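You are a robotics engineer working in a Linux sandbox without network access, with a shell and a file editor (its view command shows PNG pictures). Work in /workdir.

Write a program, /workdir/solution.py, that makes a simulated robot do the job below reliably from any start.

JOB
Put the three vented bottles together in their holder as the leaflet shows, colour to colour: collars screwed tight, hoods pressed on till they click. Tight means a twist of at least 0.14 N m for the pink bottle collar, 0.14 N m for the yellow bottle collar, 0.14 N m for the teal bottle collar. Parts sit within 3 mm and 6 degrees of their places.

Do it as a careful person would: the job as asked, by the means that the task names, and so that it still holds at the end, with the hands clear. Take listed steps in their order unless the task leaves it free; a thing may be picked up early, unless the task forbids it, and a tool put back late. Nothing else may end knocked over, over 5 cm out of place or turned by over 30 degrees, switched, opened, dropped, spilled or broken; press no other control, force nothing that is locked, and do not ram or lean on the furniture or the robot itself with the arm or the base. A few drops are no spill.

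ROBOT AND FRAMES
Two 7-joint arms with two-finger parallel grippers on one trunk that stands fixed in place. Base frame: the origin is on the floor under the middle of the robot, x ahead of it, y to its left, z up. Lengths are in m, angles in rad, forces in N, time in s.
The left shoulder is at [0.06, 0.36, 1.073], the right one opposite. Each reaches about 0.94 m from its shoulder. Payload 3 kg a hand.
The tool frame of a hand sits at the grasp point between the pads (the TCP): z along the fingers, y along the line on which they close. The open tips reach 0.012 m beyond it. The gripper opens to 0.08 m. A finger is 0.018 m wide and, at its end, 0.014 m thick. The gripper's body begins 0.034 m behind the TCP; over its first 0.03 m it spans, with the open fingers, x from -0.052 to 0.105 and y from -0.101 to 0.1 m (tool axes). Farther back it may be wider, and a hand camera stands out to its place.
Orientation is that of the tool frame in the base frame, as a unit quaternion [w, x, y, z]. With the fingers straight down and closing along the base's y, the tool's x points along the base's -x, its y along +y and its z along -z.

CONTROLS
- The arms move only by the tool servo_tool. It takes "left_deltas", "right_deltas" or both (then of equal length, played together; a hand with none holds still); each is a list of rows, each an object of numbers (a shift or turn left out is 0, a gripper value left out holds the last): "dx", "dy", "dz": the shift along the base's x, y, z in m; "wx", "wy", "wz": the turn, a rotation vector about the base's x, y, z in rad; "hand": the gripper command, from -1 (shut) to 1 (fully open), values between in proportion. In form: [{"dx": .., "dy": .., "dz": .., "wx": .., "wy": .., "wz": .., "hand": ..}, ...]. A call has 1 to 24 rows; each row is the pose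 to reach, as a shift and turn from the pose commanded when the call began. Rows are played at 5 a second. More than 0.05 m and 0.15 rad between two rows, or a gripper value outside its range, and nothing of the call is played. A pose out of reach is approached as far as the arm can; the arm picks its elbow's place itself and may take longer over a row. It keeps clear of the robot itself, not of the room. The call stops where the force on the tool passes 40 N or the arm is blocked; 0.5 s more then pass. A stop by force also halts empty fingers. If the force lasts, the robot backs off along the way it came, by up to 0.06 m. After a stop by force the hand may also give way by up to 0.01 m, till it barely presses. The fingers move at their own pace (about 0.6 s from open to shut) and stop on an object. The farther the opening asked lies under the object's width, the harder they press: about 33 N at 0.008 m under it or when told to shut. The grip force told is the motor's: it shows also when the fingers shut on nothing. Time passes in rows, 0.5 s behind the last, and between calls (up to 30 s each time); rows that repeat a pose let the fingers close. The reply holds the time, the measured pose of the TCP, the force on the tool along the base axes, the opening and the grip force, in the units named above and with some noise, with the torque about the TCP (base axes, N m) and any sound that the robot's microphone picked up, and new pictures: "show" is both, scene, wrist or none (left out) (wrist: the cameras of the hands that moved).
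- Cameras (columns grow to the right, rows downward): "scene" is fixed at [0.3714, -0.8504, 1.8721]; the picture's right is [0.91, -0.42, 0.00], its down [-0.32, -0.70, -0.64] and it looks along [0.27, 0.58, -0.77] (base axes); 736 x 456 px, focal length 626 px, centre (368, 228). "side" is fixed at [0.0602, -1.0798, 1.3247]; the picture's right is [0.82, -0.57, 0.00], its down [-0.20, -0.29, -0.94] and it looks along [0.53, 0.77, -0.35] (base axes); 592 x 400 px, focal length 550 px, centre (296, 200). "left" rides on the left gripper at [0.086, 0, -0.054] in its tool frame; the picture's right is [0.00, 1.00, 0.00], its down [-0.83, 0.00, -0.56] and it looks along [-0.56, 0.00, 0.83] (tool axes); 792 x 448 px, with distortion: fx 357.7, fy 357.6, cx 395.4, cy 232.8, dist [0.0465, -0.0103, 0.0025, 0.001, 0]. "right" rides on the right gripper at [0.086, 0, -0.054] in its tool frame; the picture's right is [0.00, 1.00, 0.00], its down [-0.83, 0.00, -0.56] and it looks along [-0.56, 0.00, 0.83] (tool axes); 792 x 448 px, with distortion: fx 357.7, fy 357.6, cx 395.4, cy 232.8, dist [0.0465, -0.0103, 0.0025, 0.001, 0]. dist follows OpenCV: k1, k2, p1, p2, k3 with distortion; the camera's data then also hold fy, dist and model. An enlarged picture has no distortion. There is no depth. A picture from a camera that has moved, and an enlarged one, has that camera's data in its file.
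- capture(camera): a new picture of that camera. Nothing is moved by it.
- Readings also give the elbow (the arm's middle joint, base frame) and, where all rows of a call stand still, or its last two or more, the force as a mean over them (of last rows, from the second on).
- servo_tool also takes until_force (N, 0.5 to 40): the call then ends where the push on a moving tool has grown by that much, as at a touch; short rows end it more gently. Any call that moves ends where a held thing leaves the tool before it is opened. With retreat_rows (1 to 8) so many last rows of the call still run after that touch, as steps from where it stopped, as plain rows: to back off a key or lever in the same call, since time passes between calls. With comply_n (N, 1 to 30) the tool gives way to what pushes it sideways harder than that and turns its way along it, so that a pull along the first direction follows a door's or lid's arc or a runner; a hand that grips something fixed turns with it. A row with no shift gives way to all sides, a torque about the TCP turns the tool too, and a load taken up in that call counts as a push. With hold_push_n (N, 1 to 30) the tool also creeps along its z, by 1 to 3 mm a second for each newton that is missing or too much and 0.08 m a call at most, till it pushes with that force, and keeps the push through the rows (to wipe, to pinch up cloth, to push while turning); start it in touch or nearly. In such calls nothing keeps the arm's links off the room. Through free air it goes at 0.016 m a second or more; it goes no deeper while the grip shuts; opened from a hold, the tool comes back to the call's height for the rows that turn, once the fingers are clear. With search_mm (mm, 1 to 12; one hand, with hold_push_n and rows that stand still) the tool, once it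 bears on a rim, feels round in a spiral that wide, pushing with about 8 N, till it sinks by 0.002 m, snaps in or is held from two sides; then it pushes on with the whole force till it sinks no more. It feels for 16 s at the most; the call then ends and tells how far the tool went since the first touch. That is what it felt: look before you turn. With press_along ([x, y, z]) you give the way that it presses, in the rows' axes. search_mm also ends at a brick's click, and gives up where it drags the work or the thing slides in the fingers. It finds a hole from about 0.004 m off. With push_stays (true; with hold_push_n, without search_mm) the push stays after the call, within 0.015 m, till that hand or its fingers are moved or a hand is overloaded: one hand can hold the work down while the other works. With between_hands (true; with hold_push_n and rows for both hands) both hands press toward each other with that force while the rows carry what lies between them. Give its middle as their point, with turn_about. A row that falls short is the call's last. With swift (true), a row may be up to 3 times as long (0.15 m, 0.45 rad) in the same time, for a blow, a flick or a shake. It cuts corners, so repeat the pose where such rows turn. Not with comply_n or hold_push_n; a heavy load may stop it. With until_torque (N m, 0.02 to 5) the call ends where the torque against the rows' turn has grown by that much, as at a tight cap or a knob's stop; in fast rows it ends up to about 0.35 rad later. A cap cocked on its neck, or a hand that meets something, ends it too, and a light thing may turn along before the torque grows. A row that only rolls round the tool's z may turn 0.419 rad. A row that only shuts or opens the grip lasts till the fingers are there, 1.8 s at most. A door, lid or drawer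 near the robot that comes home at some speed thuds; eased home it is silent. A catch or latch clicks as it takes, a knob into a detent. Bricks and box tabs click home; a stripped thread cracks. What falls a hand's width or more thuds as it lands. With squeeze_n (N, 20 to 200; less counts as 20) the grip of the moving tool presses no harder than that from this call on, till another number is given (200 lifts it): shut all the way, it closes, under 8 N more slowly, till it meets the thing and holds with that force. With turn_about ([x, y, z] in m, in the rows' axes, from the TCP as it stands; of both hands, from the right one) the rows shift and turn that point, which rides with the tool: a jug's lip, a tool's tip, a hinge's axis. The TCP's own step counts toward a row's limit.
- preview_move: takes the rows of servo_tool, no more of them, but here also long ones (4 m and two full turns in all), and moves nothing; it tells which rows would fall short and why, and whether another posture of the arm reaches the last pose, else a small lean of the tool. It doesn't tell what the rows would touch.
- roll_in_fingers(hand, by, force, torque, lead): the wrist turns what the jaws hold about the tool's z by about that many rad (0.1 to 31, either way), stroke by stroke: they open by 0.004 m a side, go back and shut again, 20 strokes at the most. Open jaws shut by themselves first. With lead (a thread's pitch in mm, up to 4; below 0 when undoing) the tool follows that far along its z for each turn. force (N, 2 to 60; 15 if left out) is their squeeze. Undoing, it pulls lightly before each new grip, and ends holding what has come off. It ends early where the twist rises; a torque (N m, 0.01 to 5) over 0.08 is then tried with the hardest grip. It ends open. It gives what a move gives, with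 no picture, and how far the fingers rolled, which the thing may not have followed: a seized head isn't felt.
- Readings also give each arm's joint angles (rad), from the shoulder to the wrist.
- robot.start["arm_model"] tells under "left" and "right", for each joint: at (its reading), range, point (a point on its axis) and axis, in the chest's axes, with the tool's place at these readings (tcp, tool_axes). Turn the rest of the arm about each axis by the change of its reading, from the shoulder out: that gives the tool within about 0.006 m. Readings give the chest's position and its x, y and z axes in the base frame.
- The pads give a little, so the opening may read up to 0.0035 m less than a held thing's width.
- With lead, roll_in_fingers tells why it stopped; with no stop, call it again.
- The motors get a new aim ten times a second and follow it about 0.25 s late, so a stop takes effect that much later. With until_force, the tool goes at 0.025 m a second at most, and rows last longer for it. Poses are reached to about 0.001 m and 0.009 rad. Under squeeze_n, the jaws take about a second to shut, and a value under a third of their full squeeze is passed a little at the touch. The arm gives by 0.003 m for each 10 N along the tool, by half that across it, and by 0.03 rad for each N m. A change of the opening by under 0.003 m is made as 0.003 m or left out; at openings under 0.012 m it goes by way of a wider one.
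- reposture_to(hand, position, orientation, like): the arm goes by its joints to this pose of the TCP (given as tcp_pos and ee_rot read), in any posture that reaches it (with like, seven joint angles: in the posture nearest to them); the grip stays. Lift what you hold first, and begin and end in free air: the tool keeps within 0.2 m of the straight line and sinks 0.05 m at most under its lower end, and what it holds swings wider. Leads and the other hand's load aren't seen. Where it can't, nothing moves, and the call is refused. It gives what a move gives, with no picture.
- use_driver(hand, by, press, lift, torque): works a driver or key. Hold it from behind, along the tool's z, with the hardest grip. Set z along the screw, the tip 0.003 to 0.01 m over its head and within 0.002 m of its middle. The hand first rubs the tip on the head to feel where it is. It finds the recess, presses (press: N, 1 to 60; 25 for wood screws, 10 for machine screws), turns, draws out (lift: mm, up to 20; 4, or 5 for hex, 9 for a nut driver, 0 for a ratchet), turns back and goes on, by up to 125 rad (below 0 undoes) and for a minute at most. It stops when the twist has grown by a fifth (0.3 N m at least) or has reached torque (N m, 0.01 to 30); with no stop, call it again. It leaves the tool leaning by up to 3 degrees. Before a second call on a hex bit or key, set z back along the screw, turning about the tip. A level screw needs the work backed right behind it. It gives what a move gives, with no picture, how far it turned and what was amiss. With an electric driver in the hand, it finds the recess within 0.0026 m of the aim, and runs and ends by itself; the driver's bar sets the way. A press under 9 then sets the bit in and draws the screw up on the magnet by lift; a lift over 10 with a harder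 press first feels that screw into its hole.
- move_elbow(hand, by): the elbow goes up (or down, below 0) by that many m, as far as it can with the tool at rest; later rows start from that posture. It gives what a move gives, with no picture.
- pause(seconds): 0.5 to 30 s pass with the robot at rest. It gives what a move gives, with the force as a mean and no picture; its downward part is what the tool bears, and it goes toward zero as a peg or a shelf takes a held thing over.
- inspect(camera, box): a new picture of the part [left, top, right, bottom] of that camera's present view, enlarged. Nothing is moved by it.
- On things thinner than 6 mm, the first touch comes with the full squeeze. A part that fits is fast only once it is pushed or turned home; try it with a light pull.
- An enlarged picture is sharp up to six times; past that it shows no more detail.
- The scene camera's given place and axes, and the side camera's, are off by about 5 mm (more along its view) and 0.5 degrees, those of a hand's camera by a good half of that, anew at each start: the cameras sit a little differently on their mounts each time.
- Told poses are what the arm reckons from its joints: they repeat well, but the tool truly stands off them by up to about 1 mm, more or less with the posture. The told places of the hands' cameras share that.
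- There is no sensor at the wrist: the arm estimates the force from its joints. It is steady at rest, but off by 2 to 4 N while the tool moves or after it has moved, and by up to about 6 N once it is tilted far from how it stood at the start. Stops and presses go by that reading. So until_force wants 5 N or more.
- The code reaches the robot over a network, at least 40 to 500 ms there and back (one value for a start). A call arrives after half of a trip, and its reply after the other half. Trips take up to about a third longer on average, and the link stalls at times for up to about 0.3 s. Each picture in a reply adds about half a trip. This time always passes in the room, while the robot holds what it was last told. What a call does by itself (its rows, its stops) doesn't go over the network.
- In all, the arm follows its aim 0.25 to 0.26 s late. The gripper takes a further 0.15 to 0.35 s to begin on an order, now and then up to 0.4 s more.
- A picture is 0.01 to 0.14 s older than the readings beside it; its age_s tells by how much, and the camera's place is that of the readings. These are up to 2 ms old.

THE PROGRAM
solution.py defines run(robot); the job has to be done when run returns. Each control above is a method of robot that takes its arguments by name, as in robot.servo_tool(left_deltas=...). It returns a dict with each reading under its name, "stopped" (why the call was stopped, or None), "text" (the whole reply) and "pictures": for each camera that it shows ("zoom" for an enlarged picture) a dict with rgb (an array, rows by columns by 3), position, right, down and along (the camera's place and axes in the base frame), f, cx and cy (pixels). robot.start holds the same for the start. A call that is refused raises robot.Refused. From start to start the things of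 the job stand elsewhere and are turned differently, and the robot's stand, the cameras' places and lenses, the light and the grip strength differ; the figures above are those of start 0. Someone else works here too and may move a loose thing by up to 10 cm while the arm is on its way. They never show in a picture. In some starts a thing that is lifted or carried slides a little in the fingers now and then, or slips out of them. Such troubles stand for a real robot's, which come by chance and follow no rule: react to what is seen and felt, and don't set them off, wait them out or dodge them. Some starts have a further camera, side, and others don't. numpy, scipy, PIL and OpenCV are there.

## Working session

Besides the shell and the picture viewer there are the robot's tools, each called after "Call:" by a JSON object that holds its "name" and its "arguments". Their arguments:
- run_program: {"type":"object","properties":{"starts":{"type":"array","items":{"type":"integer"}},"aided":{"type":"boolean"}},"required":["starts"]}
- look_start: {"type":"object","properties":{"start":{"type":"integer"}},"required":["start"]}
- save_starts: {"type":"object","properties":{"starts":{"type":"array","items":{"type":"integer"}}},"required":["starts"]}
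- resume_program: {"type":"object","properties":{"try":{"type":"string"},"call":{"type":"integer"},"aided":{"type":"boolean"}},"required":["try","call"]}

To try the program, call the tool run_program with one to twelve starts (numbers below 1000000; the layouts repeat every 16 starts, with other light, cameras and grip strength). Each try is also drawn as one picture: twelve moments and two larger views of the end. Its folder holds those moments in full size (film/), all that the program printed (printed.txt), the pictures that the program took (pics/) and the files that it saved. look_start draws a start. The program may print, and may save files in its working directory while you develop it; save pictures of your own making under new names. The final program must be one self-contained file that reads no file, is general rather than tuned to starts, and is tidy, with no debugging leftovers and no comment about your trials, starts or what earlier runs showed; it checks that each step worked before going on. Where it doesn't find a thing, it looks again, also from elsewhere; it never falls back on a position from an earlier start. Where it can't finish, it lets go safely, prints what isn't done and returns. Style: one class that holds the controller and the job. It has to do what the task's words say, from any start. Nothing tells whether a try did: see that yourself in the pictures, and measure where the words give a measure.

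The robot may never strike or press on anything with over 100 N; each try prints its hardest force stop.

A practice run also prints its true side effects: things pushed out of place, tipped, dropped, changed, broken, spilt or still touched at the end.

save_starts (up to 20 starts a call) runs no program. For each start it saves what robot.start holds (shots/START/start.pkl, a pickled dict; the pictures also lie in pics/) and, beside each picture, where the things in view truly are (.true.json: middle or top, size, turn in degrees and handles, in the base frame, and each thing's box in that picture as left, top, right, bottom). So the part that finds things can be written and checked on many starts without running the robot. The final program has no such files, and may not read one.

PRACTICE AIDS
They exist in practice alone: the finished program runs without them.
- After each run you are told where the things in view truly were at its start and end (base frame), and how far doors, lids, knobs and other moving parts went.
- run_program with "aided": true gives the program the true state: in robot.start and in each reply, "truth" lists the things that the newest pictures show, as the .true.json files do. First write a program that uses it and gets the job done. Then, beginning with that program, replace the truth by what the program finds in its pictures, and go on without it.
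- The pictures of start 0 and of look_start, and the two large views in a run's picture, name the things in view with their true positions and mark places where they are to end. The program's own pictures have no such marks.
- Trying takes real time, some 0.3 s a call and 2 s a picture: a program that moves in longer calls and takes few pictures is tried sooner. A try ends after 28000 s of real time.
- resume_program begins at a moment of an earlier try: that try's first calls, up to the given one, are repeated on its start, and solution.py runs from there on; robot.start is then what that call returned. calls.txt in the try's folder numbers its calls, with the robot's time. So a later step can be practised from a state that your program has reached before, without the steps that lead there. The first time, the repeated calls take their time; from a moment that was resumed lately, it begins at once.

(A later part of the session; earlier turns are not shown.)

```bash
cd /workdir; grep -n "def " solution.py | sed -n 60,200p | awk -F'def ' '{printf "%s%s | ", $1, $2}' | sed -E 's/\([^|]*\)://g; s/ +/ /g'; echo; sed -n '1290,1637p' solution.py
```

```text
693: misses | 700: calibrate | 709: misses | 722: ground | 728: standing | 732: body | 738: lean | 742: footing | 747: is_over | 750: in_workspace | 755: standing_parts | 767: find_parts | 796: fit_furniture | 804: find_leaflet | 811: find_trays | 830: track_trays | 840: survey | 853: spot | 864: settle | 872: strangers | 878: candidates | 893: view_under_rack | 898: nearer | 901: identify | 924: search_views | 936: recheck | 950: relocate | 966: stack | 969: obstacles | 971: box | 992: bulk | 1004: hand_hull | 1018: clearance | 1031: slack | 1037: can_turn | 1043: grasp_point | 1049: pose_cost | 1061: stance | 1080: plan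 | 1091: stance | 1094: carry | 1119: open_wells | 1124: free_spot | 1136: ways_out | 1144: grasps | 1172: plan_draw | 1192: plan_release | 1217: plan_righting | 1239: plan_strokes | 1260: holds | 1264: view_from | 1269: reach_in | 1274: let_go | 1280: lift | 1286: note_grip | 1291: pick | 1313: spot_held | 1331: spot_seat | 1347: put | 1368: lower | 1386: wiggle | 1392: press | 1403: is_seated | 1416: carry | 1431: pinch | 1451: draw_out | 1465: set_right | 1478: press_again | 1497: stroke | 1509: screw | 1519: around | 1549: set_down | 1564: free_hand | 1579: find_again | 1589: waiting | 1599: advance | 1617: run | 1636:run | 

    def pick(self, plan):
        """Close in on a part by the pictures, grip it, see how it sits in the fingers and lift it."""
        hand, part, yaw, tilt = plan.hand, plan.part, plan.pick.yaw, plan.pick.tilt
        shape, planned = PARTS[part.kind], part.at.copy()
        for back in (0.085, 0.04):
            view = self.view_from(hand, self.grasp_point(part, yaw, tilt), yaw, tilt, back, shape.gap)
            if not self.spot(view, part) or np.linalg.norm(part.at - planned) > 0.008:
                raise Setback("it is not where it was")
        self.reach_in(hand, self.grasp_point(part, yaw, tilt), yaw, tilt)
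        self.jaws(hand, 0.0, squeeze_n=shape.squeeze)
        if not self.holds(hand, part):
            raise Setback("the jaws missed it")
        view = self.look(hand)
        jaw = view.tool[1][:, 1]
        held = self.thing(part.kind, part.colour, part.at - jaw * (jaw @ (part.at - view.tool[0])), part.axes)
        held.bare = part.bare
        if part.kind == "teat":
            held.axes = (np.eye(3) + min(self.opening(hand) / 0.0098 - 1, 0) * np.outer(jaw, jaw)) @ held.axes
        found = self.fit([view], held, self.freedom(0.001, lean=0.003, squash=0.05), 10)
        self.note_grip(plan, found if found.support > 0.4 else held)
        self.lift(plan)

    def spot_held(self, view, plan):
        """See whether the part is still in the fingers, and how far it has sunk or swung between the pads."""
        point, axes = view.tool
        held = self.thing(plan.part.kind, plan.part.colour, point + axes @ plan.offset, axes @ plan.turn)
        held.bare = True
        slides, pads = np.zeros((5, 7)), point + 0.006 * axes[:, 2]
        slides[:2, :3] = 0.0005 * axes[:, 1], 0.002 * UP
        slides[2, 6] = 0.05 if held.kind == "teat" else 0.004
        slides[3, :6] = 0.04 * np.r_[np.cross(axes[:, 1], held.at - pads), axes[:, 1]]
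        slides[4, :6] = 0.005 * np.r_[np.cross(axes[:, 0], held.at - pads), axes[:, 0]]
        far = self.fit([view], held, slides * np.c_[[1, 4, 1, 5, 4]], 40)
        sunk = self.fit([view], held, slides[:3], 10)
        swung = max((self.fit([view], start, slides, 10) for start in (held, far)), key=lambda fit: fit.support)
        found = swung if swung.support > sunk.support + (0.22 if sunk.seen > 0.5 else 0.5) else sunk
        if max(sunk.support, swung.support) < 0.35:
            raise Setback("it is not to be seen in the fingers")
        self.note_grip(plan, found)

    def spot_seat(self, view, kind, well):
        """Where a part is to end: in its well, or on the axis of what is there already."""
        expected = self.seat(kind, well)
        if not self.track_holder(view) and not self.track_holder(self.view_of(view.hand, self.dot(well), 0.27)):
            self.find_holder()
        goal, stack = self.seat(kind, well), self.stack(well)
        if np.linalg.norm(goal - expected) > 0.01:
            raise Setback("the holder is not where it was")
        if stack:
            base = next(part for part in stack if part.kind == ("collar" if kind == "hood" else "bottle"))
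            found = self.fit([view], base, self.freedom(0.001), 6)
            if found.support > 0.4 and np.linalg.norm((found.at - goal)[:2]) < 0.003:
                base.at = found.at
            goal[:2] = base.at[:2]
        return goal

    def put(self, plan):
        """Carry the held part over its goal, aim by the picture and lower it; if it catches, aim anew."""
        hand, part, yaw, tilt = plan.hand, plan.part, plan.put.yaw, plan.put.tilt
        for _ in range(2):
            point = plan.goal - self.attitude(yaw, tilt) @ plan.offset
            rise = max(TABLE + TRAVEL - point[2], 0.08)
            back = rise / np.cos(tilt / 2)
            view = self.view_from(hand, point + max(rise - 0.01 - back * np.cos(tilt), 0) * UP, yaw, tilt, back)
            if not self.holds(hand, part):
                raise Setback("it left the fingers")
            self.spot_held(view, plan)
            if plan.well:
                plan.goal = self.spot_seat(view, part.kind, plan.well)
            upright = np.arctan2(-plan.turn[0, 2], -plan.turn[2, 2])
            if abs(upright - tilt) > 0.025:
                tilt = np.clip(upright, -1.1, 1.1)
            if self.lower(plan, yaw, tilt):
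                return
            self.shift(hand, (PARTS[part.kind].entry + 0.01) * UP, step=0.015)
        raise Setback("it does not go down")

    def lower(self, plan, yaw, tilt):
        """Set the held part down by feel; says whether it got as far as it should."""
        hand, kind = plan.hand, plan.part.kind
        point = plan.goal - self.attitude(yaw, tilt) @ plan.offset
        entry = point + (PARTS[kind].entry + 0.008) * UP
        self.arrive(hand, (np.r_[point[:2], max(self.aim[hand][0][2], entry[2])], yaw, tilt), (entry, yaw, tilt))
        self.clicked = False
        self.move(hand, (point - 0.004 * UP, yaw, tilt), step=0.005, until_force=6)
        short = self.pose(hand)[0][2] - point[2]
        if plan.well and kind not in ("bottle", "teat") and 0.003 < short < 0.012:
            for radius in (0.0015, 0.0025):
                if short > 0.0012:
                    self.wiggle(hand, radius)
                    short = self.pose(hand)[0][2] - point[2]
        if not self.holds(hand, plan.part):
            raise Setback("it left the fingers")
        return short < {"teat": 0.013, "bottle": 0.025}.get(kind, 0.003) if plan.well else short < 0.004

    def wiggle(self, hand, radius):
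        """Circle under a light push, to ease a part off the rim that it has caught on."""
        point, axes = self.aim[hand]
        ring = [(point + step, axes) for step in self.lathe([(radius, 0.0)], np.arange(13) * np.pi / 4)]
        self.servo(hand, ring + 2 * [(point, axes)], hold_push_n=5, press_along=[0, 0, -1])

    def press(self, hand):
        """Push the held hood down till it clicks: with a rising steady force, then with firmer strokes."""
        for push in (9, 16, 23, 30, 30):
            if not self.clicked:
                self.servo(hand, [self.aim[hand]] * 5, 0.0, hold_push_n=push, press_along=[0, 0, -1], squeeze_n=200)
        for step in (0.0015, 0.003):
            if not self.clicked:
                self.shift(hand, 0.002 * UP)
                self.shift(hand, -0.022 * UP, step=step, until_force=34)
        return self.clicked

    def is_seated(self, view, part, well):
        """Whether a view shows the part straight and down on its seat; if so it joins that stack."""
        model = self.thing(part.kind, part.colour, self.spot_seat(view, part.kind, well))
        model.well = well
        found = self.fit([view], model, self.freedom(0.002, 0.001, 0.15 if part.kind in LAID_ON else 0.03), 12)
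        if (found.support < (0.33 if part.kind == "bottle" else 0.5) or self.lean(found) > 0.08
                or np.linalg.norm((found.at - model.at)[:2]) > 0.0025 or abs(found.at[2] - model.at[2]) > 0.0025):
            return False
        part.at, part.axes, part.well = np.r_[found.at[:2], model.at[2]], np.eye(3), well
        part.bare = part.astray = False
        part.fast, part.turned = part.kind not in ("collar", "hood"), 0.0
        return True

    def carry(self, plan):
        """Take a part to its goal and see that it stays there."""
        hand, part = plan.hand, plan.part
        self.check_way(hand, plan.pick, plan.put)
        part.astray = True
        self.pick(plan)
        self.put(plan)
        part.at, part.axes, part.bare = plan.goal, np.eye(3), False
        part.clicked = bool(plan.well) and part.kind == "hood" and self.press(hand)
        self.let_go(hand, PARTS[part.kind].gap)
        view = self.look(hand)
        if not (self.is_seated(view, part, plan.well) if plan.well else self.spot(view, part)):
            raise Setback("it did not stay as it was put")
        part.astray = False

    def pinch(self, grasp):
        """Take a part as it lies, closing the jaws no farther than it needs; a bottle has to turn into line."""
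        hand, part, yaw, tilt, point = grasp.hand, grasp.part, grasp.yaw, grasp.tilt, grasp.point
        part.astray, planned = True, part.at + grasp.height * part.axes[:, 2]
        view = self.view_from(hand, point, yaw, tilt, 0.075, grasp.gap, grasp.roll)
        if not self.ways_out(part):
            there = self.spot(view, part)
            point = point + part.at + grasp.height * part.axes[:, 2] - planned
            if not there or np.linalg.norm(point - grasp.point) > 0.008:
                raise Setback("it is not where it was")
        self.reach_in(hand, point, yaw, tilt, grasp.roll)
        steps = () if part.kind == "bottle" else np.arange(grasp.gap - 0.008, 0.012, -0.0035)
        for gap in (*steps, 0.0):
            self.jaws(hand, gap, squeeze_n=20)
            if self.readings[hand + "_grasp_force"] > 8 and self.opening(hand) > 0.003:
                self.note_grip(grasp, part)
                return
        self.bad_poses.append((hand, *self.pose(hand)))
        raise Setback("the jaws missed it")

    def draw_out(self, part):
        """Slide a part out from under the rack's plate."""
        grasp = self.plan_draw(part)
        hand, angles = grasp.hand, (grasp.yaw, grasp.tilt, grasp.roll)
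        self.check_way(hand, grasp)
        self.pinch(grasp)
        start = self.aim[hand][0]
        self.move(hand, (start + grasp.way * (0.1, 0.1, 1), *angles), (start + grasp.way, *angles),
                  step=0.005, until_force=10)
        part.at = part.at + (self.pose(hand)[0] - start) * (1, 1, 0)
        if self.pose(hand)[0][2] > start[2] + 0.004:
            self.shift(hand, -grasp.way[2] * UP, step=0.005, until_force=6)
        self.let_go(hand, grasp.gap)

    def set_right(self, part):
        """Bring a part, or one in its way, to the free spot, turned as near upright as one grip allows."""
        grasp = self.plan_righting(part)
        hand, end = grasp.hand, grasp.release
        self.check_way(hand, grasp, end)
        self.pinch(grasp)
        self.lift(grasp)
        self.travel(hand, end.point + 0.06 * UP, end.yaw, end.tilt)
        self.arrive(hand, (end.point + 0.015 * UP, end.yaw, end.tilt), step=0.02)
        self.move(hand, (end.point - 0.001 * UP, end.yaw, end.tilt), step=0.005, until_force=7)
        grasp.part.at = end.spot
        self.let_go(hand, grasp.gap)

    def press_again(self, hood):
        """Take hold of a hood that sits on its collar without having clicked, and press it home."""
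        if not hood.clicked:
            boxes = self.obstacles(self.stack(hood.well))
            stances = [(self.stance(hand, hood, tilt, boxes), hand) for hand in HANDS for tilt in TILTS[:5]]
            stance, hand = min(stances, key=lambda option: option[0].cost)
            if stance.cost == np.inf:
                raise Setback("no hand reaches it")
            yaw, tilt, gap = stance.yaw, stance.tilt, PARTS["hood"].gap
            self.take_turn(hand)
            view = self.view_from(hand, self.grasp_point(hood, yaw, tilt), yaw, tilt, 0.08, gap)
            hood.at = self.spot_seat(view, "hood", hood.well)
            self.reach_in(hand, self.grasp_point(hood, yaw, tilt), yaw, tilt)
            self.jaws(hand, 0.0, squeeze_n=200)
            self.clicked = False
            hood.clicked = self.holds(hand, hood) and self.press(hand)
            self.let_go(hand, gap)
        hood.fast = hood.clicked

    def stroke(self, hand, around, end, firm):
        """Turn the held collar toward a yaw under a push; gives the turn made and whether the twist stopped it."""
        for force in (5, 11, 17) if firm else (4, 8):
            push = dict(hold_push_n=force, press_along=[0, 0, -1])
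            self.servo(hand, [self.aim[hand]] * 2, **push)
        start = self.angles(hand)[0]
        yaws = np.linspace(start, end, int((start - end) / (0.09 if firm else 0.14)) + 2)[1:25]
        drift = self.aim[hand][0] - around(start)[0]
        poses = [(point + drift, self.attitude(yaw, tilt)) for point, yaw, tilt in map(around, yaws)]
        stopped = self.servo(hand, poses, until_torque=0.24 if firm else 0.5, **push)["stopped"]
        return start - self.angles(hand)[0], "torque" in (stopped or "")

    def screw(self, collar):
        """Run a collar down its thread and tighten it, pushing the bottle down so that it doesn't spin."""
        plan = self.plan_strokes(collar)
        hand, tilt, gap = plan.hand, plan.tilt, TURNING_GAP
        self.check_way(hand, *[Record(point=self.grasp_point(collar, yaw, tilt), yaw=yaw, tilt=tilt, roll=0.0)
                               for yaw in (plan.start, plan.end)])
        middle = np.clip(0.0, plan.end, plan.start)
        view = self.view_from(hand, self.grasp_point(collar, middle, tilt), middle, tilt, 0.07, gap)
        target = self.thing("collar", collar.colour, self.spot_seat(view, "collar", collar.well) - 0.001 * UP)

        def around(yaw):
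            return self.grasp_point(target, yaw, tilt), yaw, tilt

        self.arrive(hand, (around(plan.start)[0] - 0.07 * self.attitude(plan.start, tilt)[:, 2], plan.start, tilt))
        self.reach_in(hand, *around(plan.start))
        self.jaws(hand, 0.0, squeeze_n=200)
        stops, limit, tight = 0, collar.turned + 17, False
        for _ in range(40):
            if tight or collar.turned > limit:
                break
            if self.angles(hand)[0] - plan.end < 0.45 or not self.holds(hand, collar):
                self.jaws(hand, gap)
                self.ease_off(hand)
                self.arrive(hand, *[around(yaw) for yaw in np.linspace(self.angles(hand)[0], plan.start, 8)[1:]])
                self.jaws(hand, 0.0, squeeze_n=200)
            if not self.holds(hand, collar):
                raise Setback("the jaws missed it")
            turn, stopped = self.stroke(hand, around, plan.end, firm=collar.turned > 6.5)
            collar.turned += turn
            stops = (stops + 1 if turn < 0.4 else 1) if stopped else 0
            tight = stops >= (2 if collar.turned > COLLAR_TURN else 6)
        self.let_go(hand, gap)
        view = self.view_from(hand, self.grasp_point(target, middle, tilt), middle, tilt, 0.07)
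        goal = self.spot_seat(view, "collar", collar.well) - COLLAR_TRAVEL * UP
        found = self.fit([view], self.thing("collar", collar.colour, goal), self.freedom(0.0005, 0.003, 0.02), 12)
        collar.at = np.r_[found.at[:2], goal[2]]
        collar.fast = tight and found.support > 0.45 and found.at[2] - goal[2] < 0.0025

    # ----------------------------------------------------------------- the job

    def set_down(self, load):
        """Lower what a hand still holds onto the free spot, or a vent into its rack."""
        hand, part = load.hand, load.part
        tilt = np.clip(np.arctan2(-load.turn[0, 2], -load.turn[2, 2]), -0.7, 0.45)
        axes = self.attitude(0.0, tilt)
        held = self.thing(part.kind, part.colour, axes @ load.offset, axes @ load.turn)
        if part.kind == "vent" and self.lean(held) < 0.15 and self.holds(hand, part):
            point = self.free_spot("vent") - held.at
        else:
            point = self.free_spot() - np.r_[held.at[:2], self.body(held)[:, 2].min()]
        with suppress(Setback):
            self.take_turn(hand)
            self.travel(hand, point + (PARTS[part.kind].entry + 0.012) * UP, 0.0, tilt)
        self.shift(hand, (point[2] - 0.012 - self.aim[hand][0][2]) * UP, step=0.005, until_force=6)

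    def free_hand(self):
        """After a setback: set down what the working hand still holds, and draw it back."""
        hand, load = self.load.hand if self.load else self.busy, self.load
        if load:
            self.fell = True
            with suppress(Setback):
                self.jaws(hand, None)
                if self.opening(hand) > 0.003 and self.readings[hand + "_grasp_force"] > 3:
                    self.set_down(load)
            load.part.at = self.aim[hand][0].copy()
        if load or self.aim[hand][0][2] < TABLE + TRAVEL - 0.02:
            with suppress(Setback):
                self.let_go(hand, 0.0)
        self.load = None

    def find_again(self, part):
        """Find a part whose place is in doubt: on a stack near by, or anywhere else."""
        for well, yaw in product(self.open_wells(part.kind), (0.0, 0.5)):
            seat = self.seat(part.kind, well)
            if part.colour in (None, well) and np.linalg.norm((part.at - seat)[:2]) < 0.045:
                if self.is_seated(self.view_of(self.nearer(seat), seat, 0.17, yaw * np.sign(seat[1]), 0.1), part, well):
                    return
        if not self.relocate(part):
            part.tries += TRIES // 3

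    def waiting(self):
        """The parts to turn to next: those that are astray, else those of the first step that isn't through."""
        parts = [part for part in self.parts if not part.fast and part.tries < TRIES]
        groups = [[part for part in parts if part.astray]]
        for kind in STEPS:
            wells = self.open_wells(kind)
            groups.append([part for part in parts if part.kind == kind
                           and (part.well or any(part.colour in (None, well) for well in wells))])
        return next(filter(None, groups), [])

    def advance(self, parts):
        """Do the next thing for one of the waiting parts."""
        part = min(parts, key=lambda part: (not part.well, part.tries))
        plan = None if part.astray or part.well else self.plan(parts)
        part = plan.part if plan else part
        part.tries += 1
        if part.astray:
            self.find_again(part)
        elif part.well:
            fasten = self.screw if part.kind == "collar" else self.press_again
            fasten(part)
        elif plan.cost < NO_WAY:
            self.carry(plan)
        elif self.ways_out(part):
            self.draw_out(part)
        else:
            self.set_right(part)

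    def run(self):
        try:
            self.survey()
            while parts := self.waiting():
                try:
                    self.advance(parts)
                except Setback as trouble:
                    print(f"Setback with a {parts[0].kind}: {str(trouble).split(';')[0]}")
                    self.free_hand()
        except Setback as trouble:
            print("Stopped:", trouble)
        for hand in HANDS:
            with suppress(Setback):
                self.park(hand)
        for well in COLOURS:
            missing = STEPS[sum(part.fast for part in self.stack(well)):]
            print(f"{well} bottle:", "not done: " + ", ".join(missing) if missing else "done")


def run(robot):
    BottleJob(robot).run()
```

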